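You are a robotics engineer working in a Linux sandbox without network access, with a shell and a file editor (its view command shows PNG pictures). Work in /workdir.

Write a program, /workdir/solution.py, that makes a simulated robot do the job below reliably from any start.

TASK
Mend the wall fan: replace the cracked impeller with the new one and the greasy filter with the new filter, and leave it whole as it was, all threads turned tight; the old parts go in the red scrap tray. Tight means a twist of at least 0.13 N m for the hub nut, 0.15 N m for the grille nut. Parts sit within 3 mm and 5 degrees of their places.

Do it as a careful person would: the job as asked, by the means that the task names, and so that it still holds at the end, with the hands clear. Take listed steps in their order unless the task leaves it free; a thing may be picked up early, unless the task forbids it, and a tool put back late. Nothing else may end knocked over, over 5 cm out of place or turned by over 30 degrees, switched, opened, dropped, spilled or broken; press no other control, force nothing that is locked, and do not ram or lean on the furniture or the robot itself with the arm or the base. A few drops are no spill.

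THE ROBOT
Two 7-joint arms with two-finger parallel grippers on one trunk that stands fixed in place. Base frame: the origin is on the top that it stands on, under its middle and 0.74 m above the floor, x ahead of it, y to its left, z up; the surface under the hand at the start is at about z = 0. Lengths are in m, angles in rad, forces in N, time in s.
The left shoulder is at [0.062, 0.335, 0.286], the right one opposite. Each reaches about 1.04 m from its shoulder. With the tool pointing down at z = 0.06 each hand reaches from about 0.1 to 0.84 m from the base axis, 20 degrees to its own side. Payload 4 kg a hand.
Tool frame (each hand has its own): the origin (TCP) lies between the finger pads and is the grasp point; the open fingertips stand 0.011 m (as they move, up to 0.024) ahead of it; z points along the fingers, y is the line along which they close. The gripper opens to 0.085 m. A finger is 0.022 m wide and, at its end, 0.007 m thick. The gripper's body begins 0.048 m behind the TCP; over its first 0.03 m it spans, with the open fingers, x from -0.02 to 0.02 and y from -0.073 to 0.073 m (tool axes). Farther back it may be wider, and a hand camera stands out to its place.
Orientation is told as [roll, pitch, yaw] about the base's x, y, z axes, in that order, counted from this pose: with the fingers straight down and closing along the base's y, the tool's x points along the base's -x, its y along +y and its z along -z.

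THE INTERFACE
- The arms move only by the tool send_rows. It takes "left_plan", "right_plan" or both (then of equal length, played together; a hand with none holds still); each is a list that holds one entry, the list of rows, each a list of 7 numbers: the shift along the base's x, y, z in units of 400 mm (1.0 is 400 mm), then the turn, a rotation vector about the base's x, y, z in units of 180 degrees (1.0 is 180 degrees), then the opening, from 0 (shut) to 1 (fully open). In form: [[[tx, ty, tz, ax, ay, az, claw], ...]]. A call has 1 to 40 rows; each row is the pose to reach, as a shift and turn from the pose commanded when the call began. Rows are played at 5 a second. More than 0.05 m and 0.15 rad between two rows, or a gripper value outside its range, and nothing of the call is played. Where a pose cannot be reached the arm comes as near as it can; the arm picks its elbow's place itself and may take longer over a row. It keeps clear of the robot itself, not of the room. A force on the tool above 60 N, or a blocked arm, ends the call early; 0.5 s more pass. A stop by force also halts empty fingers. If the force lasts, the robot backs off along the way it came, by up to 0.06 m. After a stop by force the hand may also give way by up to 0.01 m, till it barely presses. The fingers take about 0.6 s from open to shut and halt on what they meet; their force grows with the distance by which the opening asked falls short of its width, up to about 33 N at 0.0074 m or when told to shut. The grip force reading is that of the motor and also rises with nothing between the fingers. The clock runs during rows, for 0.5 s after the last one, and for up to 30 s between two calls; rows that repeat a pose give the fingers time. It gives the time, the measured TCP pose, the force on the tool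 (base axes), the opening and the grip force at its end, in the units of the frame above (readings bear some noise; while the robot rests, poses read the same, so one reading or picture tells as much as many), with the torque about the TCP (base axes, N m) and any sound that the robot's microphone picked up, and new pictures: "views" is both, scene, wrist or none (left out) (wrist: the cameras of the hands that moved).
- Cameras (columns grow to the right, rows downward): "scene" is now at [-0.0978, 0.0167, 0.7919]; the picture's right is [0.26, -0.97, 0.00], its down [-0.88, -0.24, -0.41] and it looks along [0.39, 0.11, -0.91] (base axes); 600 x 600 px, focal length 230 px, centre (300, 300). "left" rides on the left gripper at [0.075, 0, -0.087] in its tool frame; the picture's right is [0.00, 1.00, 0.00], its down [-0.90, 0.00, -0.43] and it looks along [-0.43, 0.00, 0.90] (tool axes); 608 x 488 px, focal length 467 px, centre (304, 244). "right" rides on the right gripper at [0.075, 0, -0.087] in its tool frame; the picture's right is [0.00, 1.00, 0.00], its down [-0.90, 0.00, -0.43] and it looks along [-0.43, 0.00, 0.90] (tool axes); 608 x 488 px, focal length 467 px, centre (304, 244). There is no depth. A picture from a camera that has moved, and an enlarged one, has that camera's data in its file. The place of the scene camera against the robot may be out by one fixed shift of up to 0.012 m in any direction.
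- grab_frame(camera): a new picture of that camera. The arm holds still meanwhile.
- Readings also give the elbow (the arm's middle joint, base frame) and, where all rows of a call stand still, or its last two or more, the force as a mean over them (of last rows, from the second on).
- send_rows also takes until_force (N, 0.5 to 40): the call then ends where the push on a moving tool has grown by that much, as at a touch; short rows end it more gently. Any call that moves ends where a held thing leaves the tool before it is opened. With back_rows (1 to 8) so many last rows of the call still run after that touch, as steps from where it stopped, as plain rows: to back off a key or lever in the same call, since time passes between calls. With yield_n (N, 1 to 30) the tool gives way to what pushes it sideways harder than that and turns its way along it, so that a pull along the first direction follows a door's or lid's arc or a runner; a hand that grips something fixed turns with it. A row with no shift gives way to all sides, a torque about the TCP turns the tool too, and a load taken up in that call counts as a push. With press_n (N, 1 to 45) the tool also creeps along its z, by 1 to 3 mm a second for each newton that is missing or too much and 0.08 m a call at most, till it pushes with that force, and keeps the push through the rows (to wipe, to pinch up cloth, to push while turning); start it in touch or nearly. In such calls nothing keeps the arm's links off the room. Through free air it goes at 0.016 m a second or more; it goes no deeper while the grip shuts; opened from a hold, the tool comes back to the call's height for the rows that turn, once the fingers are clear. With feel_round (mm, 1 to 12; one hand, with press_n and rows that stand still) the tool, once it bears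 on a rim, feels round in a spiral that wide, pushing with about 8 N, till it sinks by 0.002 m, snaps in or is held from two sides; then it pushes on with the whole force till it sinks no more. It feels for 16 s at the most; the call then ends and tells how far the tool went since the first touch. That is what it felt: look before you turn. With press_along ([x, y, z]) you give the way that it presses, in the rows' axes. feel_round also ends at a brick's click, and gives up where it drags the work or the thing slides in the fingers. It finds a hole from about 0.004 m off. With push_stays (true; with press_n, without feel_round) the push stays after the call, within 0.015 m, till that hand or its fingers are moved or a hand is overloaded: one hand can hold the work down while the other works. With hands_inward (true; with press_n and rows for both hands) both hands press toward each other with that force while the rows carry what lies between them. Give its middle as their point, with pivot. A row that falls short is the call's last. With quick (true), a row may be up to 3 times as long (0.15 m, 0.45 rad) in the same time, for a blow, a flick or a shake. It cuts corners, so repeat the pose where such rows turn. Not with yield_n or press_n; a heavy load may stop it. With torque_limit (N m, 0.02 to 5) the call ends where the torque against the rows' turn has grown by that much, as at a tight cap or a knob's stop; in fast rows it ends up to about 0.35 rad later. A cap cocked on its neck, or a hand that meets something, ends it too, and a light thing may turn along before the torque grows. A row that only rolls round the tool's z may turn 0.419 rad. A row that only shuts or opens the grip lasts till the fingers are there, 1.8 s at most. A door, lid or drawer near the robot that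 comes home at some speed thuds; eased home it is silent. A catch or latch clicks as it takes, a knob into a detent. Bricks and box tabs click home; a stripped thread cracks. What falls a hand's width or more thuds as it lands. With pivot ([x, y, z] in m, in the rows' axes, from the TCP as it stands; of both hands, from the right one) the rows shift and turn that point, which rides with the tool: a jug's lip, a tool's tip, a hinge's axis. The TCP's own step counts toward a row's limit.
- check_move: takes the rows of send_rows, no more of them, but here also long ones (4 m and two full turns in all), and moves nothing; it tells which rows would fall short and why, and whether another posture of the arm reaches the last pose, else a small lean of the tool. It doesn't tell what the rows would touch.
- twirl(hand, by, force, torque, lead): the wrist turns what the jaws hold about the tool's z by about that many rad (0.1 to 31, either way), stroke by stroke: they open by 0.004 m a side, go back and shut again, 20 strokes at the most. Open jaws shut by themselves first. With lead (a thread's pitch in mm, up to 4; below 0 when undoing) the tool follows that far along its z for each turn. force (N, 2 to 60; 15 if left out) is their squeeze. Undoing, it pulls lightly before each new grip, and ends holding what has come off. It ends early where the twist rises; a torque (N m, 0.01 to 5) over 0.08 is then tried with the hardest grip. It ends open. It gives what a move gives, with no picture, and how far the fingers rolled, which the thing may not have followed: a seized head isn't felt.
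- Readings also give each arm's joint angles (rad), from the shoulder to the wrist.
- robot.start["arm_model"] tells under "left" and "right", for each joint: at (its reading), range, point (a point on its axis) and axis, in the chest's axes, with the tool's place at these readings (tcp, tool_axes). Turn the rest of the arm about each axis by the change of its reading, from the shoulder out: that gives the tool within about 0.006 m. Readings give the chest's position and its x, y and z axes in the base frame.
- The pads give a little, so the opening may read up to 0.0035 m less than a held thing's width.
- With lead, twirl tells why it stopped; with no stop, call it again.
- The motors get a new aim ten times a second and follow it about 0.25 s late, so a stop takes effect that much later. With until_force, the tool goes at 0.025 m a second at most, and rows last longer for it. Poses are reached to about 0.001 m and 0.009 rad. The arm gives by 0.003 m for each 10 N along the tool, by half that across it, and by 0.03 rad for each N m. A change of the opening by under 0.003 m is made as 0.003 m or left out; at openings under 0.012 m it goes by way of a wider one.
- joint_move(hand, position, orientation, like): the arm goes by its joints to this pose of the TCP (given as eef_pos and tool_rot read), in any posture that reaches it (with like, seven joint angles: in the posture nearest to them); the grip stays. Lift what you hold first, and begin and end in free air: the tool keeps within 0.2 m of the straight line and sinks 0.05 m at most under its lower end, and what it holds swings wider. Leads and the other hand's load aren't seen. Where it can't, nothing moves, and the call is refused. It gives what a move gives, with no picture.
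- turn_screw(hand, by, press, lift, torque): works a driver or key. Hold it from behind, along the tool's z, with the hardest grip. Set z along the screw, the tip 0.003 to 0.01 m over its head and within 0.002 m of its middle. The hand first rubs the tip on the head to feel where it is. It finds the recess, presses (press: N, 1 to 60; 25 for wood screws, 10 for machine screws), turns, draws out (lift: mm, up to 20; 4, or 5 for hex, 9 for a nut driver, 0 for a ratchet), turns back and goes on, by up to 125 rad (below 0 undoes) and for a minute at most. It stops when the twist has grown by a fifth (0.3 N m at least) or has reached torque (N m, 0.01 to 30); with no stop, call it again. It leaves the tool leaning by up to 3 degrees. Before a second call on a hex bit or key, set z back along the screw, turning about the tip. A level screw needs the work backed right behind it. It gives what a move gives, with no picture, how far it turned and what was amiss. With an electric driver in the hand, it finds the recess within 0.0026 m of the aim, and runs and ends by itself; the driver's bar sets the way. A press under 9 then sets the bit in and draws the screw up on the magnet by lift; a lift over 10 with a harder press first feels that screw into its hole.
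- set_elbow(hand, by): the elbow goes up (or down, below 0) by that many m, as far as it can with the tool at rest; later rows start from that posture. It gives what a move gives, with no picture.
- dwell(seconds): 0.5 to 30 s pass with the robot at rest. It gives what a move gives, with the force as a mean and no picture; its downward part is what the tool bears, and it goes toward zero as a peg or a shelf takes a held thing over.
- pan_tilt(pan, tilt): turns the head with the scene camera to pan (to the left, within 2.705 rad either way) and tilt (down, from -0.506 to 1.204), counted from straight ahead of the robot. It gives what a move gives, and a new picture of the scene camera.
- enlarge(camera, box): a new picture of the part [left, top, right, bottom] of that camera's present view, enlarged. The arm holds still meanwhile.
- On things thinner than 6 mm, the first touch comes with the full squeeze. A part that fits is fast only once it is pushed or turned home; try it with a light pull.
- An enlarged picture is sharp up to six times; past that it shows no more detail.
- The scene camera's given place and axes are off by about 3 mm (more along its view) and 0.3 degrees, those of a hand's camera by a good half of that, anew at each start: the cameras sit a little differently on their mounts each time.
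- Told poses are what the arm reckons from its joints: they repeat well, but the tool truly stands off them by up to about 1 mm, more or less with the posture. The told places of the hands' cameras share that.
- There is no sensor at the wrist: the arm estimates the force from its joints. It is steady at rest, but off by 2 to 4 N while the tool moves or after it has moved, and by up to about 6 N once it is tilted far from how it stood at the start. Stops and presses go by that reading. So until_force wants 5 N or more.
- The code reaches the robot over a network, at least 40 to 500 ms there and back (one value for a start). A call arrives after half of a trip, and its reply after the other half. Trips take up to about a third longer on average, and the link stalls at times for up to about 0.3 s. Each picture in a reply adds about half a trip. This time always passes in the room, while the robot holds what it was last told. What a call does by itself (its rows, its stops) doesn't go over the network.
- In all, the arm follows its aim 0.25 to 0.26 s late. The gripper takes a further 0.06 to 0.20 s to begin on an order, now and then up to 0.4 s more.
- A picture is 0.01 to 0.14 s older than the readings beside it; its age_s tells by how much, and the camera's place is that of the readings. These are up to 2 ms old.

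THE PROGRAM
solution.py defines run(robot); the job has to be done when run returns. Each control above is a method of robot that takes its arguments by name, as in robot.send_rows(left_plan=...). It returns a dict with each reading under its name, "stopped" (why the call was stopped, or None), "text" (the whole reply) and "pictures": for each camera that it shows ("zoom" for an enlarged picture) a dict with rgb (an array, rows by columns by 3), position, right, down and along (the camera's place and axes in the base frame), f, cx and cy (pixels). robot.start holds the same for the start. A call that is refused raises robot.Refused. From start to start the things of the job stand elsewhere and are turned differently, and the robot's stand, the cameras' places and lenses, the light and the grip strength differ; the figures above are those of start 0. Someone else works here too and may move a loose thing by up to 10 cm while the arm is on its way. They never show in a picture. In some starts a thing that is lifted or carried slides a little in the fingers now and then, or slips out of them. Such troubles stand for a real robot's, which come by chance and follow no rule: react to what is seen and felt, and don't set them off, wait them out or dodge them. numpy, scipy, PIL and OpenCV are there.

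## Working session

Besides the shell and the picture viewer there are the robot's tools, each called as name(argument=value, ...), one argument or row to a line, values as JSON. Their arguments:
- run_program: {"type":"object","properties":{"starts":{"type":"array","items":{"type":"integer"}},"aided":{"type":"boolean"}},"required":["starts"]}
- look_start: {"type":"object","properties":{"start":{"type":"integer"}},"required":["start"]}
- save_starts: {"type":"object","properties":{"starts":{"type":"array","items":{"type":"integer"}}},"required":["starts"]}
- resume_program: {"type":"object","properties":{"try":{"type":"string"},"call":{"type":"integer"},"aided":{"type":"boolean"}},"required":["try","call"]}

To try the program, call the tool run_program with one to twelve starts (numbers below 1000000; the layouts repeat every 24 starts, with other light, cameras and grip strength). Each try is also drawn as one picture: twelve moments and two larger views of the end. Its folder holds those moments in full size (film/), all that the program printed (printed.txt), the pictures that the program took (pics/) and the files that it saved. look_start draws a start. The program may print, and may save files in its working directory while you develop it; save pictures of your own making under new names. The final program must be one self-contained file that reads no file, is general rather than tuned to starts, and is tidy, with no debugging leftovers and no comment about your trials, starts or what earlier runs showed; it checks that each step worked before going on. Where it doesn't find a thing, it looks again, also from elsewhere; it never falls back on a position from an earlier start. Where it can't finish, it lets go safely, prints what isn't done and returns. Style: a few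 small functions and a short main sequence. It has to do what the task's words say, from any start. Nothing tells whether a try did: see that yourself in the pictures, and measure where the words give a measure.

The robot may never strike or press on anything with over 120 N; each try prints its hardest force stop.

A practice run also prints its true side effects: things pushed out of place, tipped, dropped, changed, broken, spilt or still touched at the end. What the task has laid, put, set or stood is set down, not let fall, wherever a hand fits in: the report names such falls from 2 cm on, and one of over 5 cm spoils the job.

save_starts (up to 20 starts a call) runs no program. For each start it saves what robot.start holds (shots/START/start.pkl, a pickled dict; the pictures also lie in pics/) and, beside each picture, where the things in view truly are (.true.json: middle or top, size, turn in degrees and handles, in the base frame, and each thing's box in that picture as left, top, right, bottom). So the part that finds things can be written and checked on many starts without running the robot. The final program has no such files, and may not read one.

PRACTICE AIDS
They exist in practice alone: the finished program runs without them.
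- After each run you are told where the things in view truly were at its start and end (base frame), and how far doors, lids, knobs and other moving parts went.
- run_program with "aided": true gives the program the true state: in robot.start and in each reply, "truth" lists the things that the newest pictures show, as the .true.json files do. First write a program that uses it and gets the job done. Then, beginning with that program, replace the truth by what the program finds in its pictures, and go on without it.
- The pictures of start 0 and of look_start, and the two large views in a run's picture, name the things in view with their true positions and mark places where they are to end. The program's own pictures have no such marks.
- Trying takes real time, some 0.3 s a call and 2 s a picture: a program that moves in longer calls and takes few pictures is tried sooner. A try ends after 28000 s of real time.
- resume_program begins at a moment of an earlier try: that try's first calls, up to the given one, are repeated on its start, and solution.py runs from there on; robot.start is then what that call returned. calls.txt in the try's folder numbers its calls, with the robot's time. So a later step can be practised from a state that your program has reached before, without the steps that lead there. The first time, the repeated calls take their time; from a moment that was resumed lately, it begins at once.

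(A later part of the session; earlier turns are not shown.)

run_program(
  starts=[0,2,3,4,12,13],
  aided=true,
)

```text
start 0: the program ran to its end; ended at 1910 s after 592 calls; force stops 0; side effects: none; picture: runs/052_start0/film.png
truly, at the start (base frame, m): fan housing middle [0.141, 0.17, 0.055], turned -90.0 degrees; new impeller middle [0.252, -0.064, 0.012], turned -11.0 degrees; new filter middle [0.376, -0.226, 0.011], turned 70.0 degrees; fan grille middle [0.141, 0.17, 0.097], turned -90.0 degrees; grille nut middle [0.141, 0.244, 0.107], turned -90.0 degrees; grille nut middle [0.14, 0.096, 0.107], turned -90.0 degrees; greasy filter middle [0.141, 0.17, 0.083], turned -90.0 degrees; red scrap tray top [0.26, 0.44, 0.004], turned -90.0 degrees; red scrap tray middle [0.26, 0.44, 0.013], turned -90.0 degrees; leaflet middle [0.545, 0.185, 0.133], turned -89.0 degrees
truly, at the end (base frame, m): fan housing middle [0.141, 0.171, 0.055], turned -90.0 degrees; new filter middle [0.142, 0.171, 0.083], turned 90.0 degrees; fan grille middle [0.14, 0.172, 0.097], turned -90.0 degrees; grille nut middle [0.142, 0.245, 0.107], turned 72.0 degrees; grille nut middle [0.141, 0.097, 0.107], turned -143.0 degrees; cracked impeller middle [0.261, 0.375, 0.016], turned -29.0 degrees; greasy filter middle [0.259, 0.504, 0.015], turned 0.0 degrees; red scrap tray top [0.26, 0.44, 0.004], turned -90.0 degrees
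[418 step 12] Trouble: there is nothing between the fingers
[592 step 16] The fan is mended.

start 2: the program ran to its end; ended at 1887 s after 497 calls; force stops 0; side effects: none; picture: runs/052_start2/film.png
truly, at the start (base frame, m): fan housing middle [0.287, 0.478, 0.055], turned -126.0 degrees; new impeller middle [0.374, 0.281, 0.012], turned -76.0 degrees; new filter middle [0.248, 0.046, 0.011], turned -160.0 degrees; fan grille middle [0.287, 0.478, 0.097], turned -126.0 degrees; grille nut middle [0.331, 0.538, 0.107], turned -126.0 degrees; grille nut middle [0.244, 0.418, 0.107], turned -126.0 degrees; greasy filter middle [0.287, 0.478, 0.083], turned -126.0 degrees; red scrap tray top [0.566, 0.481, 0.004], turned -135.0 degrees; leaflet middle [0.6, 0.217, 0.133], turned -135.0 degrees; red scrap tray middle [0.566, 0.481, 0.013], turned -135.0 degrees
truly, at the end (base frame, m): fan housing middle [0.286, 0.488, 0.055], turned -82.0 degrees; new impeller middle [0.374, 0.281, 0.012], turned -76.0 degrees; new filter middle [0.248, 0.046, 0.011], turned -160.0 degrees; fan grille middle [0.402, 0.573, 0.06], turned -60.0 degrees; grille nut middle [0.36, -0.065, 0.008], turned -156.0 degrees; grille nut middle [0.281, 0.195, 0.008], turned -92.0 degrees; greasy filter middle [0.286, 0.488, 0.083], turned -82.0 degrees; red scrap tray top [0.567, 0.48, 0.004], turned -135.0 degrees
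[218 step 5] Trouble: the fingers did not get round the grille
[275 step 5] Trouble: the fingers did not get round the grille
[343 step 5] Trouble: the fingers did not get round the grille
[411 step 5] Trouble: the fingers did not get round the grille
[491 step 5] Trouble: the fingers did not get round the grille
[497 step 6] Not done: take off the grille; scrap the greasy filter; take

start 3: the program ran to its end; ended at 1951 s after 677 calls; force stops 0; side effects: none; picture: runs/052_start3/film.png
truly, at the start (base frame, m): fan housing middle [0.141, 0.156, 0.055], turned -96.0 degrees; new impeller middle [0.337, 0.191, 0.012], turned 75.0 degrees; new filter middle [0.254, -0.167, 0.011], turned -129.0 degrees; fan grille middle [0.141, 0.156, 0.097], turned -96.0 degrees; grille nut middle [0.148, 0.23, 0.107], turned -96.0 degrees; grille nut middle [0.133, 0.083, 0.107], turned -96.0 degrees; greasy filter middle [0.141, 0.156, 0.083], turned -96.0 degrees; red scrap tray top [0.26, 0.44, 0.004], turned -90.0 degrees; leaflet middle [0.541, 0.167, 0.133], turned -88.0 degrees; red scrap tray middle [0.26, 0.44, 0.013], turned -90.0 degrees
truly, at the end (base frame, m): fan housing middle [0.141, 0.157, 0.055], turned -96.0 degrees; new filter middle [0.14, 0.157, 0.083], turned -96.0 degrees; fan grille middle [0.141, 0.156, 0.097], turned -96.0 degrees; grille nut middle [0.149, 0.23, 0.107], turned 56.0 degrees; grille nut middle [0.133, 0.083, 0.107], turned 115.0 degrees; cracked impeller middle [0.262, 0.377, 0.016], turned -4.0 degrees; greasy filter middle [0.259, 0.505, 0.015], turned 0.0 degrees; red scrap tray top [0.26, 0.44, 0.004], turned -90.0 degrees
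[552 step 14] Trouble: the grille nut does not lie as it did
[561 step 14] Trouble: there is no way to grip the grille nut
[673 step 16] The fan is mended.

start 4: the program ran to its end; ended at 1761 s after 585 calls; force stops 0; side effects: none; picture: runs/052_start4/film.png
truly, at the start (base frame, m): fan housing middle [0.132, 0.147, 0.055], turned -98.0 degrees; new impeller middle [0.223, -0.151, 0.012], turned -8.0 degrees; new filter middle [0.269, -0.321, 0.011], turned -80.0 degrees; fan grille middle [0.132, 0.147, 0.097], turned -98.0 degrees; grille nut middle [0.142, 0.22, 0.107], turned -98.0 degrees; grille nut middle [0.121, 0.074, 0.107], turned -98.0 degrees; greasy filter middle [0.132, 0.147, 0.083], turned -98.0 degrees; red scrap tray top [0.26, 0.44, 0.004], turned -90.0 degrees; leaflet middle [0.534, 0.046, 0.133], turned -94.0 degrees; red scrap tray middle [0.26, 0.44, 0.013], turned -90.0 degrees
truly, at the end (base frame, m): fan housing middle [0.13, 0.147, 0.055], turned -98.0 degrees; new filter middle [0.13, 0.148, 0.083], turned -99.0 degrees; fan grille middle [0.13, 0.147, 0.097], turned -98.0 degrees; grille nut middle [0.141, 0.22, 0.107], turned 114.0 degrees; grille nut middle [0.12, 0.074, 0.107], turned 74.0 degrees; cracked impeller middle [0.261, 0.376, 0.016], turned -24.0 degrees; greasy filter middle [0.26, 0.504, 0.015], turned 0.0 degrees; red scrap tray top [0.26, 0.44, 0.004], turned -90.0 degrees
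[585 step 16] The fan is mended.

start 12: the program ran to its end; ended at 2033 s after 851 calls; force stops 0; side effects: none; picture: runs/052_start12/film.png
truly, at the start (base frame, m): fan housing middle [0.275, 0.365, 0.055], turned -119.0 degrees; new impeller middle [0.131, 0.198, 0.012], turned 79.0 degrees; new filter middle [0.167, 0.014, 0.011], turned -135.0 degrees; fan grille middle [0.275, 0.365, 0.097], turned -119.0 degrees; grille nut middle [0.311, 0.429, 0.107], turned -119.0 degrees; grille nut middle [0.239, 0.3, 0.107], turned -119.0 degrees; greasy filter middle [0.275, 0.365, 0.083], turned -119.0 degrees; red scrap tray top [0.566, 0.481, 0.004], turned -135.0 degrees; leaflet middle [0.598, 0.123, 0.133], turned -135.0 degrees; red scrap tray middle [0.566, 0.481, 0.013], turned -135.0 degrees
truly, at the end (base frame, m): fan housing middle [0.333, 0.319, 0.055], turned -120.0 degrees; new filter middle [0.333, 0.319, 0.083], turned -120.0 degrees; fan grille middle [0.333, 0.318, 0.097], turned -120.0 degrees; grille nut middle [0.203, 0.034, 0.008], turned 31.0 degrees; grille nut middle [0.296, 0.255, 0.107], turned 119.0 degrees; cracked impeller middle [0.604, 0.532, 0.016], turned -97.0 degrees; greasy filter middle [0.521, 0.435, 0.015], turned -135.0 degrees; red scrap tray top [0.566, 0.481, 0.004], turned -135.0 degrees
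[486 step 13] Trouble: the arm fell short of a pose
[582 step 14] Trouble: the grille nut does not lie as it did
[680 step 14] Trouble: the fingers did not get round the grille nut
[757 step 14] Trouble: the fingers did not get round the grille nut
[831 step 14] Trouble: the grille nut does not lie as it did
[842 step 14] Trouble: there is no way to grip the grille nut
[851 step 15] Not done: tighten the second grille nut; put the fan back

start 13: the program ran to its end; ended at 1954 s after 780 calls; force stops 0; side effects: none; picture: runs/052_start13/film.png
truly, at the start (base frame, m): fan housing middle [0.252, 0.4, 0.055], turned -132.0 degrees; new impeller middle [0.193, 0.078, 0.012], turned 143.0 degrees; new filter middle [0.107, -0.097, 0.011], turned -73.0 degrees; fan grille middle [0.252, 0.4, 0.097], turned -132.0 degrees; grille nut middle [0.301, 0.455, 0.107], turned -132.0 degrees; grille nut middle [0.202, 0.344, 0.107], turned -132.0 degrees; greasy filter middle [0.252, 0.4, 0.083], turned -132.0 degrees; red scrap tray top [0.566, 0.481, 0.004], turned -135.0 degrees; leaflet middle [0.554, 0.172, 0.133], turned -138.0 degrees; red scrap tray middle [0.566, 0.481, 0.013], turned -135.0 degrees
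truly, at the end (base frame, m): fan housing middle [0.299, 0.442, 0.055], turned -86.0 degrees; new filter middle [0.299, 0.443, 0.083], turned 94.0 degrees; fan grille middle [0.3, 0.443, 0.097], turned -86.0 degrees; grille nut middle [0.521, 0.696, 0.008], turned -60.0 degrees; grille nut middle [0.438, 0.655, 0.013], turned -135.0 degrees; cracked impeller middle [0.605, 0.533, 0.016], turned -90.0 degrees; greasy filter middle [0.521, 0.435, 0.015], turned -135.0 degrees; red scrap tray top [0.566, 0.481, 0.004], turned -135.0 degrees
[341 step 11] Trouble: there is nothing between the fingers
[368 step 11] Trouble: there is nothing between the fingers
[489 step 13] Trouble: the fingers did not get round the grille nut
[535 step 13] Trouble: the fingers did not get round the grille nut
[628 step 13] Trouble: the grille nut does not lie as it did
[675 step 13] Trouble: the grille nut does not lie as it did
[770 step 13] Trouble: the grille nut does not lie as it did
[780 step 14] Not done: tighten the first grille nut; tighten the second g
```

```bash
cd /workdir; grep -H SLIP runs/052*/log.txt | cut -c6-230
```

```text
052_start0/log.txt:[ 262  931.3] SLIP new impeller from (-173.0 4.7 62.6) to ('(-172.6 5.1 12.0)', 0) found (250.8 -62.6 -0.5 | -0.137 0.000 0.000)
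052_start0/log.txt:[ 304 1002.9] SLIP hub nut from (-207.3 31.9 30.0) to ('(-229.9 42.3 9.0)', 0) found (215.2 -119.8 -0.1 | 1.200 0.000 0.000)
052_start0/log.txt:[ 366 1238.2] SLIP new filter from (-215.2 -94.0 43.4) to ('(-283.9 -108.7 11.0)', 0) found (366.5 -173.5 0.4 | 1.281 0.000 0.000)
052_start0/log.txt:[ 404 1303.6] SLIP grille from (425.8 -224.0 68.2) to ('(424.4 -222.1 18.0)', 0) found (480.4 533.9 -0.3 | 3.138 0.000 0.000)
052_start0/log.txt:[ 464 1420.8] SLIP grille nut from (-129.3 -59.0 139.7) to ('(-124.3 -66.7 8.0)', 0) found (323.2 -13.2 1.9 | 2.690 0.000 0.000)
052_start0/log.txt:[ 525 1656.4] SLIP grille nut from (-216.3 -9.7 12.4) to ('(-278.5 -1.4 8.0)', 0) found (254.0 -168.0 2.8 | 0.605 0.000 0.000)
052_start12/log.txt:[ 333 1105.4] SLIP new filter from (-210.8 -6.6 29.4) to ('(-279.1 -8.6 11.0)', 0) found (199.9 71.7 1.7 | 0.812 0.000 0.000)
052_start12/log.txt:[ 369 1167.7] SLIP grille from (-373.2 -146.2 87.1) to ('(-377.8 -150.2 18.0)', 0) found (273.4 -84.2 -0.1 | -0.647 0.000 0.000)
052_start12/log.txt:[ 404 1228.4] SLIP grille nut from (-143.5 -32.6 139.0) to [] found (277.6 119.1 1.1 | 0.373 0.000 0.000)
052_start12/log.txt:[ 555 1611.0] SLIP grille nut from (162.7 19.7 116.5) to ('(215.3 3.8 8.0)', 180) found (437.0 505.3 2.0 | 0.944 0.000 0.000)
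052_start13/log.txt:[ 238  830.6] SLIP new impeller from (-283.6 119.4 80.4) to ('(-337.2 104.3 12.0)', 0) found (221.6 96.9 0.4 | 0.058 0.000 0.000)
052_start13/log.txt:[ 273  887.7] SLIP hub nut from (144.9 -130.5 60.1) to ('(144.0 -130.2 9.0)', 0) found (418.4 596.6 0.0 | 0.037 0.000 0.000)
052_start13/log.txt:[ 408 1236.1] SLIP grille from (-227.7 15.4 114.4) to ('(-226.0 15.1 18.0)', 0) found (299.9 215.0 0.1 | 0.786 0.000 0.000)
052_start13/log.txt:[ 443 1294.6] SLIP grille nut from (127.2 -180.4 43.8) to ('(90.8 -207.5 13.0)', 90) found (496.1 548.7 1.3 | 3.694 0.000 0.000)
052_start2/log.txt:[ 152  576.0] SLIP grille from (87.1 -118.8 140.0) to ('(68.3 -127.9 60.0)', 32) found (393.6 566.3 44.4 | 2.087 0.008 0.549)
052_start3/log.txt:[ 333 1125.6] SLIP new filter from (-226.5 -21.7 89.1) to ('(-223.8 -20.5 11.0)', 0) found (252.3 -164.3 1.4 | 0.892 0.000 0.000)
052_start3/log.txt:[ 372 1186.7] SLIP grille from (404.8 -333.5 122.1) to ('(409.9 -339.6 18.0)', 0) found (463.3 514.3 -0.3 | 3.085 0.000 0.000)
052_start3/log.txt:[ 415 1261.9] SLIP grille nut from (-174.6 146.3 63.0) to ('(-156.2 145.9 14.0)', 90) found (77.2 -123.1 2.5 | 1.750 0.000 0.000)
052_start3/log.txt:[ 529 1569.6] SLIP grille nut from (-123.2 -145.9 135.5) to [] found (408.9 -41.2 4.8 | 0.917 0.000 0.000)
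052_start4/log.txt:[ 324 1093.4] SLIP new filter from (-319.1 -106.8 12.9) to ('(-372.9 -112.5 11.0)', 0) found (268.3 -317.8 1.4 | -1.387 0.000 0.000)
052_start4/log.txt:[ 360 1153.2] SLIP grille from (331.1 -170.0 141.0) to ('(342.8 -176.3 18.0)', 0) found (435.2 380.4 0.2 | 3.081 0.000 0.000)
052_start4/log.txt:[ 397 1213.5] SLIP grille nut from (-202.6 61.1 35.9) to ('(-223.9 72.2 8.0)', 0) found (107.4 -144.5 2.3 | 0.682 0.000 0.000)
052_start4/log.txt:[ 454 1426.2] SLIP grille nut from (124.9 -63.7 140.6) to [] found (319.9 246.2 5.1 | 1.810 0.000 0.000)
```

```bash
cd /workdir && cat dev/show.sh; dev/show.sh 052_start13 443 545 | cut -c1-230 | grep -v "\. joint\|> travel\|> hover" | head -150
```

```text
#!/bin/bash
# show.sh RUN FROMSTEP [TOSTEP] : results and troubles only
f=/workdir/runs/$1/log.txt; to=$(( ${3:-98} + 1 ))
sed -n "/===== $2 /,/===== $to /p" $f | grep -E "${PAT:- < | ! |=====|PRINT|REFUSED|twirl|stopped|heard|reach|Error|File}" | sed 's/ el \[[^]]*\]//; s/  */ /g; s/stopped in row \([0-9]*\) (left hand): the force on the tool changed.*/touch \1/; s/ 0.000 0.000)/)/g; s/ [0-9.]*s$//' | cut -c1-${W:-170}
```

```bash
cd /workdir && PAT=" < | ! |=====|PRINT|REFUSED|stopped|> tip|> pick|> approach|> set_" W=190 dev/show.sh 052_start13 13 | sed -n 1,140p
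```

```text
[ 428 1274.1] ===== 13 put_on grille nut
[ 428 1274.1] > set_upright grille nut
[ 428 1274.1] > pick grille nut 
[ 428 1274.1] > approach grille nut 
[ 430 1278.0] < see grille nut True r0.12 [1.0, 0.16, 0.15, 0.0] (481.4 616.2 1.9 | 0.616) ERR (0.4 1.2 1.9) yaw 0.0 tilt 0
[ 433 1285.5] < lower goal (481.4 616.2 8.4 | -2.242) height -0.1
[ 434 1285.5] < spot grille nut z0.002 r0.005 [0.94] (480.7 615.7 0.5 | 0.616) ERR (-0.3 0.7 0.5) yaw 0.0 tilt 0
[ 436 1286.8] < measure_hold grille nut [0.97, 0.97] (479.3 616.1 -0.4 | 0.616) ERR (-0.7 0.1 -0.4) yaw 0.0 tilt 0 off (1.8 -1.2 -9.2)
[ 439 1290.6] ! travel Trouble('forced slip')
[ 439 1290.6] ! lower_into_seat Trouble('forced slip')
[ 439 1290.6] PRINT Trouble: forced slip
[ 443 1294.6] < spot_fallen grille nut lie 1 r0.120 [0.83, 0.57, 0.48, 0.46, 0.44, 0.43] (496.1 548.7 1.3 | 3.694) ERR (-2.9 -0.3 -3.7) yaw 88.6 tilt 90
[ 443 1294.6] < see grille nut True r0.12 [] (496.1 548.7 1.3 | 3.694) ERR (-2.9 -0.3 -3.7) yaw 88.6 tilt 90
[ 445 1298.2] < see fan True r0.12 [0.91, 0.54, 0.49, 0.47] (299.0 442.7 0.3 | 1.647) ERR (-0.0 0.7 0.3) yaw 0.4 tilt 0
[ 445 1298.2] > set_upright grille nut
[ 445 1298.2] > pick grille nut 
[ 445 1298.2] > approach grille nut 
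[ 449 1309.8] < spot_fallen grille nut lie 1 r0.120 [0.84, 0.49, 0.36, 0.35, 0.35, 0.31] (495.1 548.7 -0.9 | 3.704) ERR (-3.9 -0.3 -5.9) yaw 89.2 tilt 90
[ 449 1309.8] < see grille nut True r0.12 [] (495.1 548.7 -0.9 | 3.704) ERR (-3.9 -0.3 -5.9) yaw 89.2 tilt 90
[ 452 1320.6] < lower goal (495.1 548.7 5.6 | -3.900) height -0.6
[ 453 1320.6] < spot grille nut z-0.001 r0.005 [0.29] None
[ 456 1326.5] < spot_fallen grille nut lie 1 r0.120 [0.84, 0.49, 0.42, 0.37, 0.33, 0.33] (495.5 548.4 -1.2 | 3.707) ERR (-3.5 -0.6 -6.2) yaw 89.4 tilt 90
[ 456 1326.5] < see grille nut True r0.12 [] (495.5 548.4 -1.2 | 3.707) ERR (-3.5 -0.6 -6.2) yaw 89.4 tilt 90
[ 459 1337.2] < lower goal (495.5 548.4 5.3 | -3.897) height -0.5
[ 460 1337.2] < spot grille nut z-0.001 r0.005 [0.6] (492.9 551.6 -2.0 | 3.652) ERR (-6.1 2.6 -7.0) yaw 86.3 tilt 90
[ 463 1343.0] < spot_fallen grille nut lie 1 r0.120 [0.84, 0.47, 0.45, 0.38, 0.37, 0.33] (495.2 548.5 -1.2 | 3.705) ERR (-3.8 -0.5 -6.2) yaw 89.3 tilt 90
[ 463 1343.0] < see grille nut True r0.12 [] (495.2 548.5 -1.2 | 3.705) ERR (-3.8 -0.5 -6.2) yaw 89.3 tilt 90
[ 466 1353.5] < lower goal (495.2 548.5 5.3 | -3.899) height -0.4
[ 467 1353.5] < spot grille nut z-0.001 r0.005 [0.26] None
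[ 470 1359.3] < spot_fallen grille nut lie 1 r0.120 [0.81, 0.47, 0.42, 0.35, 0.34, 0.33] (495.3 548.8 -1.2 | 3.707) ERR (-3.7 -0.2 -6.2) yaw 89.4 tilt 90
[ 470 1359.3] < see grille nut True r0.12 [] (495.3 548.8 -1.2 | 3.707) ERR (-3.7 -0.2 -6.2) yaw 89.4 tilt 90
[ 473 1369.9] < lower goal (495.3 548.8 5.3 | -3.897) height 0.2
[ 474 1369.9] < spot grille nut z-0.001 r0.005 [0.34] None
[ 477 1375.5] < spot_fallen grille nut lie 1 r0.120 [0.84, 0.41, 0.34, 0.31, 0.31, 0.3] (495.2 548.8 -1.0 | 3.702) ERR (-3.8 -0.2 -6.0) yaw 89.1 tilt 90
[ 477 1375.5] < see grille nut True r0.12 [] (495.2 548.8 -1.0 | 3.702) ERR (-3.8 -0.2 -6.0) yaw 89.1 tilt 90
[ 480 1386.3] < lower goal (495.2 548.8 5.5 | -3.902) height -0.2
[ 481 1386.3] < spot grille nut z-0.001 r0.005 [0.31] None
[ 484 1392.1] < spot_fallen grille nut lie 1 r0.120 [0.81, 0.4, 0.39, 0.33, 0.32, 0.32] (495.2 548.5 -1.1 | 3.710) ERR (-3.8 -0.5 -6.1) yaw 89.6 tilt 90
[ 484 1392.1] < see grille nut True r0.12 [] (495.2 548.5 -1.1 | 3.710) ERR (-3.8 -0.5 -6.1) yaw 89.6 tilt 90
[ 487 1402.7] < lower goal (495.2 548.5 5.4 | -3.894) height -0.2
[ 488 1402.7] < spot grille nut z-0.001 r0.005 [0.31] None
[ 489 1404.1] ! approach Trouble('the fingers did not get round the grille nut')
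[ 489 1404.1] ! pick Trouble('the fingers did not get round the grille nut')
[ 489 1404.1] ! set_upright Trouble('the fingers did not get round the grille nut')
[ 489 1404.1] ! fetch Trouble('the fingers did not get round the grille nut')
[ 489 1404.1] PRINT Trouble: the fingers did not get round the grille nut
[ 493 1409.0] < see fan True r0.12 [0.92, 0.54, 0.47, 0.46] (299.1 442.9 0.1 | 1.646) ERR (0.1 0.9 0.1) yaw 0.3 tilt 0
[ 493 1409.0] > set_upright grille nut
[ 493 1409.0] > pick grille nut 
[ 493 1409.0] > approach grille nut 
[ 495 1418.3] < spot_fallen grille nut lie 1 r0.120 [0.86, 0.44, 0.38, 0.35, 0.35, 0.31] (495.2 548.5 -1.3 | 3.704) ERR (-3.8 -0.5 -6.3) yaw 89.2 tilt 90
[ 495 1418.3] < see grille nut True r0.12 [] (495.2 548.5 -1.3 | 3.704) ERR (-3.8 -0.5 -6.3) yaw 89.2 tilt 90
[ 498 1429.3] < lower goal (495.2 548.5 5.2 | -3.900) height -0.6
[ 499 1429.3] < spot grille nut z-0.001 r0.005 [0.36] None
[ 502 1434.4] < spot_fallen grille nut lie 1 r0.120 [0.86, 0.47, 0.44, 0.39, 0.36, 0.33] (495.2 548.8 -1.5 | 3.704) ERR (-3.8 -0.2 -6.5) yaw 89.2 tilt 90
[ 502 1434.4] < see grille nut True r0.12 [] (495.2 548.8 -1.5 | 3.704) ERR (-3.8 -0.2 -6.5) yaw 89.2 tilt 90
[ 505 1445.0] < lower goal (495.2 548.8 5.0 | -3.900) height 0.3
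[ 506 1445.0] < spot grille nut z-0.001 r0.005 [0.33] None
[ 509 1450.6] < spot_fallen grille nut lie 1 r0.120 [0.84, 0.51, 0.41, 0.36, 0.35, 0.35] (495.4 548.8 -1.2 | 3.702) ERR (-3.6 -0.2 -6.2) yaw 89.1 tilt 90
[ 509 1450.6] < see grille nut True r0.12 [] (495.4 548.8 -1.2 | 3.702) ERR (-3.6 -0.2 -6.2) yaw 89.1 tilt 90
[ 512 1461.0] < lower goal (495.4 548.8 5.3 | -3.902) height 0.1
[ 513 1461.0] < spot grille nut z-0.001 r0.005 [0.41] None
[ 516 1466.7] < spot_fallen grille nut lie 1 r0.120 [0.84, 0.47, 0.45, 0.39, 0.36, 0.34] (495.3 548.3 -0.9 | 3.707) ERR (-3.7 -0.7 -5.9) yaw 89.4 tilt 90
[ 516 1466.7] < see grille nut True r0.12 [] (495.3 548.3 -0.9 | 3.707) ERR (-3.7 -0.7 -5.9) yaw 89.4 tilt 90
[ 519 1477.1] < lower goal (495.3 548.3 5.6 | -3.896) height -0.3
[ 520 1477.1] < spot grille nut z-0.001 r0.005 [0.36] None
[ 523 1482.6] < spot_fallen grille nut lie 1 r0.120 [0.84, 0.38, 0.35, 0.34, 0.32, 0.31] (495.3 548.6 -1.3 | 3.705) ERR (-3.7 -0.4 -6.3) yaw 89.3 tilt 90
[ 523 1482.6] < see grille nut True r0.12 [] (495.3 548.6 -1.3 | 3.705) ERR (-3.7 -0.4 -6.3) yaw 89.3 tilt 90
[ 526 1493.1] < lower goal (495.3 548.6 5.2 | -3.899) height -0.3
[ 527 1493.1] < spot grille nut z-0.001 r0.005 [0.29] None
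[ 530 1498.6] < spot_fallen grille nut lie 1 r0.120 [0.84, 0.49, 0.38, 0.35, 0.33, 0.32] (495.0 548.8 -1.3 | 3.706) ERR (-4.0 -0.2 -6.3) yaw 89.3 tilt 90
[ 530 1498.6] < see grille nut True r0.12 [] (495.0 548.8 -1.3 | 3.706) ERR (-4.0 -0.2 -6.3) yaw 89.3 tilt 90
[ 533 1509.0] < lower goal (495.0 548.8 5.2 | -3.898) height 0.2
[ 534 1509.0] < spot grille nut z-0.001 r0.005 [0.33] None
[ 535 1510.5] ! approach Trouble('the fingers did not get round the grille nut')
[ 535 1510.5] ! pick Trouble('the fingers did not get round the grille nut')
[ 535 1510.5] ! set_upright Trouble('the fingers did not get round the grille nut')
[ 535 1510.5] ! fetch Trouble('the fingers did not get round the grille nut')
[ 535 1510.5] PRINT Trouble: the fingers did not get round the grille nut
[ 539 1515.2] < see fan True r0.12 [0.92, 0.54, 0.49, 0.48] (299.2 443.0 0.1 | 1.647) ERR (0.2 1.0 0.1) yaw 0.4 tilt 0
[ 539 1515.2] > set_upright grille nut
[ 539 1515.2] > pick grille nut 
[ 539 1515.2] > approach grille nut 
[ 541 1523.8] < spot_fallen grille nut lie 1 r0.120 [0.88, 0.47, 0.41, 0.39, 0.38, 0.34] (495.2 548.5 -0.8 | 3.703) ERR (-3.8 -0.5 -5.8) yaw 89.2 tilt 90
[ 541 1523.8] < see grille nut True r0.12 [] (495.2 548.5 -0.8 | 3.703) ERR (-3.8 -0.5 -5.8) yaw 89.2 tilt 90
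[ 544 1533.9] < lower goal (495.2 548.5 5.7 | -3.901) height -1.0
[ 545 1533.9] < spot grille nut z-0.001 r0.005 [0.34] None
[ 548 1539.4] < spot_fallen grille nut lie 1 r0.120 [0.81, 0.47, 0.44, 0.33, 0.31, 0.3] (495.0 548.8 -1.4 | 3.705) ERR (-4.0 -0.2 -6.4) yaw 89.3 tilt 90
[ 548 1539.4] < see grille nut True r0.12 [] (495.0 548.8 -1.4 | 3.705) ERR (-4.0 -0.2 -6.4) yaw 89.3 tilt 90
[ 551 1550.0] < lower goal (495.0 548.8 5.1 | -3.899) height 0.4
[ 552 1550.0] < spot grille nut z-0.001 r0.005 [0.39] None
[ 555 1555.6] < spot_fallen grille nut lie 1 r0.120 [0.81, 0.47, 0.34, 0.33, 0.33, 0.29] (495.4 548.2 -1.4 | 3.704) ERR (-3.6 -0.8 -6.4) yaw 89.2 tilt 90
[ 555 1555.6] < see grille nut True r0.12 [] (495.4 548.2 -1.4 | 3.704) ERR (-3.6 -0.8 -6.4) yaw 89.2 tilt 90
[ 558 1566.2] < lower goal (491.6 551.8 6.0 | -3.900 0.080 0.000) height 0.4
[ 559 1566.2] < spot grille nut z-0.001 r0.005 [0.8] (493.9 550.5 -1.8 | 3.690) ERR (-5.1 1.5 -6.8) yaw 88.4 tilt 90
[ 561 1567.4] < measure_hold grille nut [0.0, 0.0, 0.0] (491.6 552.0 -0.9 | 3.953) ERR (-5.4 6.0 -5.9) yaw 90.5 tilt 90 off (0.6 0.0 -7.3)
[ 562 1568.8] > set_down 
[ 565 1575.1] < measure_hold grille nut [0.0, 0.0, 0.0] (439.9 654.8 15.1 | 5.501 -0.001 0.001) ERR (-5.1 -6.2 -5.9) yaw 90.2 tilt 90 off (0.6 0.0 -7.3)
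[ 567 1578.5] . send_ left_=10 until=7 (437.8 654.8 26.2 | -2.355 0.080 -0.003) f [-0.5, -1.8, 0.2] tz 0.09 w 0.016 touch 10
[ 567 1578.5] < lower goal (439.6 655.6 7.4 | -2.352 0.079 -0.005) height -1.1
[ 570 1581.1] < spot_fallen grille nut lie 1 r0.120 [1.0, 0.45, 0.39, 0.35, 0.0, 0.0] (445.0 658.7 2.6 | 5.473) ERR (2.0 -1.3 -3.4) yaw 89.6 tilt 90
[ 570 1581.1] < see grille nut True r0.12 [] (445.0 658.7 2.6 | 5.473) ERR (2.0 -1.3 -3.4) yaw 89.6 tilt 90
[ 570 1581.1] > pick grille nut 
[ 570 1581.1] > approach grille nut 
[ 574 1591.6] < spot_fallen grille nut lie 1 r0.120 [1.0, 0.4, 0.29, 0.28, 0.16, 0.0] (445.1 658.5 3.1 | 5.469) ERR (2.1 -1.5 -2.9) yaw 89.4 tilt 90
[ 574 1591.6] < see grille nut True r0.12 [] (445.1 658.5 3.1 | 5.469) ERR (2.1 -1.5 -2.9) yaw 89.4 tilt 90
[ 577 1601.7] < lower goal (445.1 658.5 9.6 | -2.385) height -0.1
[ 578 1601.7] < spot grille nut z0.003 r0.005 [0.68] (443.7 657.7 2.5 | 5.452) ERR (0.7 -2.3 -3.5) yaw 88.4 tilt 90
[ 580 1603.1] < measure_hold grille nut [0.0, 0.0, 0.0] (444.4 657.9 3.7 | 5.468) ERR (-0.6 -1.1 -2.3) yaw 92.3 tilt 89 off (-0.0 -0.0 -6.5)
[ 581 1604.4] > set_down 
[ 583 1607.4] < measure_hold grille nut [0.0, 0.0, 0.0] (440.0 656.6 14.2 | 5.503 0.000 0.002) ERR (-0.1 -0.4 -1.8) yaw 92.3 tilt 89 off (-0.0 -0.0 -6.5)
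[ 585 1610.5] . send_ left_=10 until=7 (439.3 655.5 29.9 | -2.351 -0.002 0.003) f [-0.2, 0.2, -0.3] tz 0.21 w 0.016 touch 8
[ 585 1610.5] < lower goal (439.6 655.6 6.5 | -2.352 -0.002 0.003) height 3.4
[ 588 1613.2] < spot_fallen grille nut lie 1 r0.120 [1.0, 0.36, 0.36, 0.32, 0.23, 0.2] (442.1 654.4 3.0 | 5.494) ERR (2.1 -1.6 -3.0) yaw 89.8 tilt 90
[ 588 1613.2] < see grille nut True r0.12 [] (442.1 654.4 3.0 | 5.494) ERR (2.1 -1.6 -3.0) yaw 89.8 tilt 90
[ 588 1613.2] > pick grille nut 
[ 588 1613.2] > approach grille nut 
[ 590 1621.8] < spot_fallen grille nut lie 1 r0.120 [0.98, 0.42, 0.32, 0.29, 0.2, 0.18] (442.1 654.2 3.6 | 5.496) ERR (2.1 -1.8 -2.4) yaw 89.9 tilt 90
[ 590 1621.8] < see grille nut True r0.12 [] (442.1 654.2 3.6 | 5.496) ERR (2.1 -1.8 -2.4) yaw 89.9 tilt 90
[ 593 1632.2] < lower goal (442.1 654.2 10.1 | -2.358) height -0.5
[ 594 1632.2] < spot grille nut z0.004 r0.005 [0.75] (441.4 653.6 3.1 | 5.471) ERR (1.4 -2.4 -2.9) yaw 88.5 tilt 90
[ 596 1633.7] < measure_hold grille nut [0.0, 0.0, 0.0] (442.1 654.0 3.3 | 5.496) ERR (0.1 -0.0 -1.7) yaw 87.9 tilt 90 off (-0.0 -0.0 -6.5)
[ 597 1635.0] > set_down 
[ 599 1638.1] < measure_hold grille nut [0.0, 0.0] (439.1 655.6 14.6 | 5.505 0.000 0.001) ERR (0.1 -0.4 -2.4) yaw 88.4 tilt 90 off (-0.0 -0.0 -6.5)
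[ 601 1641.2] . send_ left_=10 until=7 (440.0 655.8 29.7 | -2.349 -0.003 0.005) f [-0.4, -0.1, -0.8] tz 0.04 w 0.016 touch 8
[ 601 1641.2] < lower goal (439.6 655.6 6.5 | -2.352 -0.003 0.005) height 3.2
[ 604 1643.8] < spot_fallen grille nut lie 1 r0.120 [1.0, 0.4, 0.31, 0.28, 0.18, 0.14] (441.8 653.8 2.9 | 5.494) ERR (2.8 -1.2 -3.1) yaw 89.8 tilt 90
[ 604 1643.8] < see grille nut True r0.12 [] (441.8 653.8 2.9 | 5.494) ERR (2.8 -1.2 -3.1) yaw 89.8 tilt 90
[ 604 1643.8] > pick grille nut 
[ 604 1643.8] > approach grille nut 
[ 606 1652.2] < spot_fallen grille nut lie 1 r0.120 [0.95, 0.39, 0.3, 0.3, 0.19, 0.0] (441.5 653.9 3.7 | 5.495) ERR (2.5 -1.1 -2.3) yaw 89.8 tilt 90
[ 606 1652.2] < see grille nut True r0.12 [] (441.5 653.9 3.7 | 5.495) ERR (2.5 -1.1 -2.3) yaw 89.8 tilt 90
[ 609 1662.5] < lower goal (441.5 653.9 10.2 | -2.359) height -0.7
[ 610 1662.5] < spot grille nut z0.004 r0.005 [0.65] (440.5 652.9 3.0 | 5.476) ERR (1.5 -2.1 -3.0) yaw 88.7 tilt 90
[ 612 1663.9] < measure_hold grille nut [0.0, 0.0, 0.0] (441.9 653.9 3.5 | 5.498) ERR (0.9 0.9 -1.5) yaw 90.0 tilt 90 off (-0.0 -0.0 -6.5)
[ 613 1665.3] > set_down 
[ 615 1668.4] < measure_hold grille nut [0.0, 0.0] (439.3 655.5 14.5 | 5.498) ERR (1.3 0.5 -1.5) yaw 90.0 tilt 90 off (-0.0 -0.0 -6.5)
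[ 617 1671.5] . send_ left_=10 until=7 (439.9 656.0 30.0 | -2.353) f [-0.1, 0.5, -0.8] tz 0.15 w 0.016 touch 7
[ 617 1671.5] < lower goal (439.6 655.6 6.5 | -2.352 -0.001 0.005) height 3.5
[ 620 1674.1] < spot_fallen grille nut lie 1 r0.120 [1.0, 0.4, 0.29, 0.25, 0.15, 0.12] (441.0 654.0 3.1 | 5.496) ERR (3.0 -1.0 -2.9) yaw 89.9 tilt 90
```

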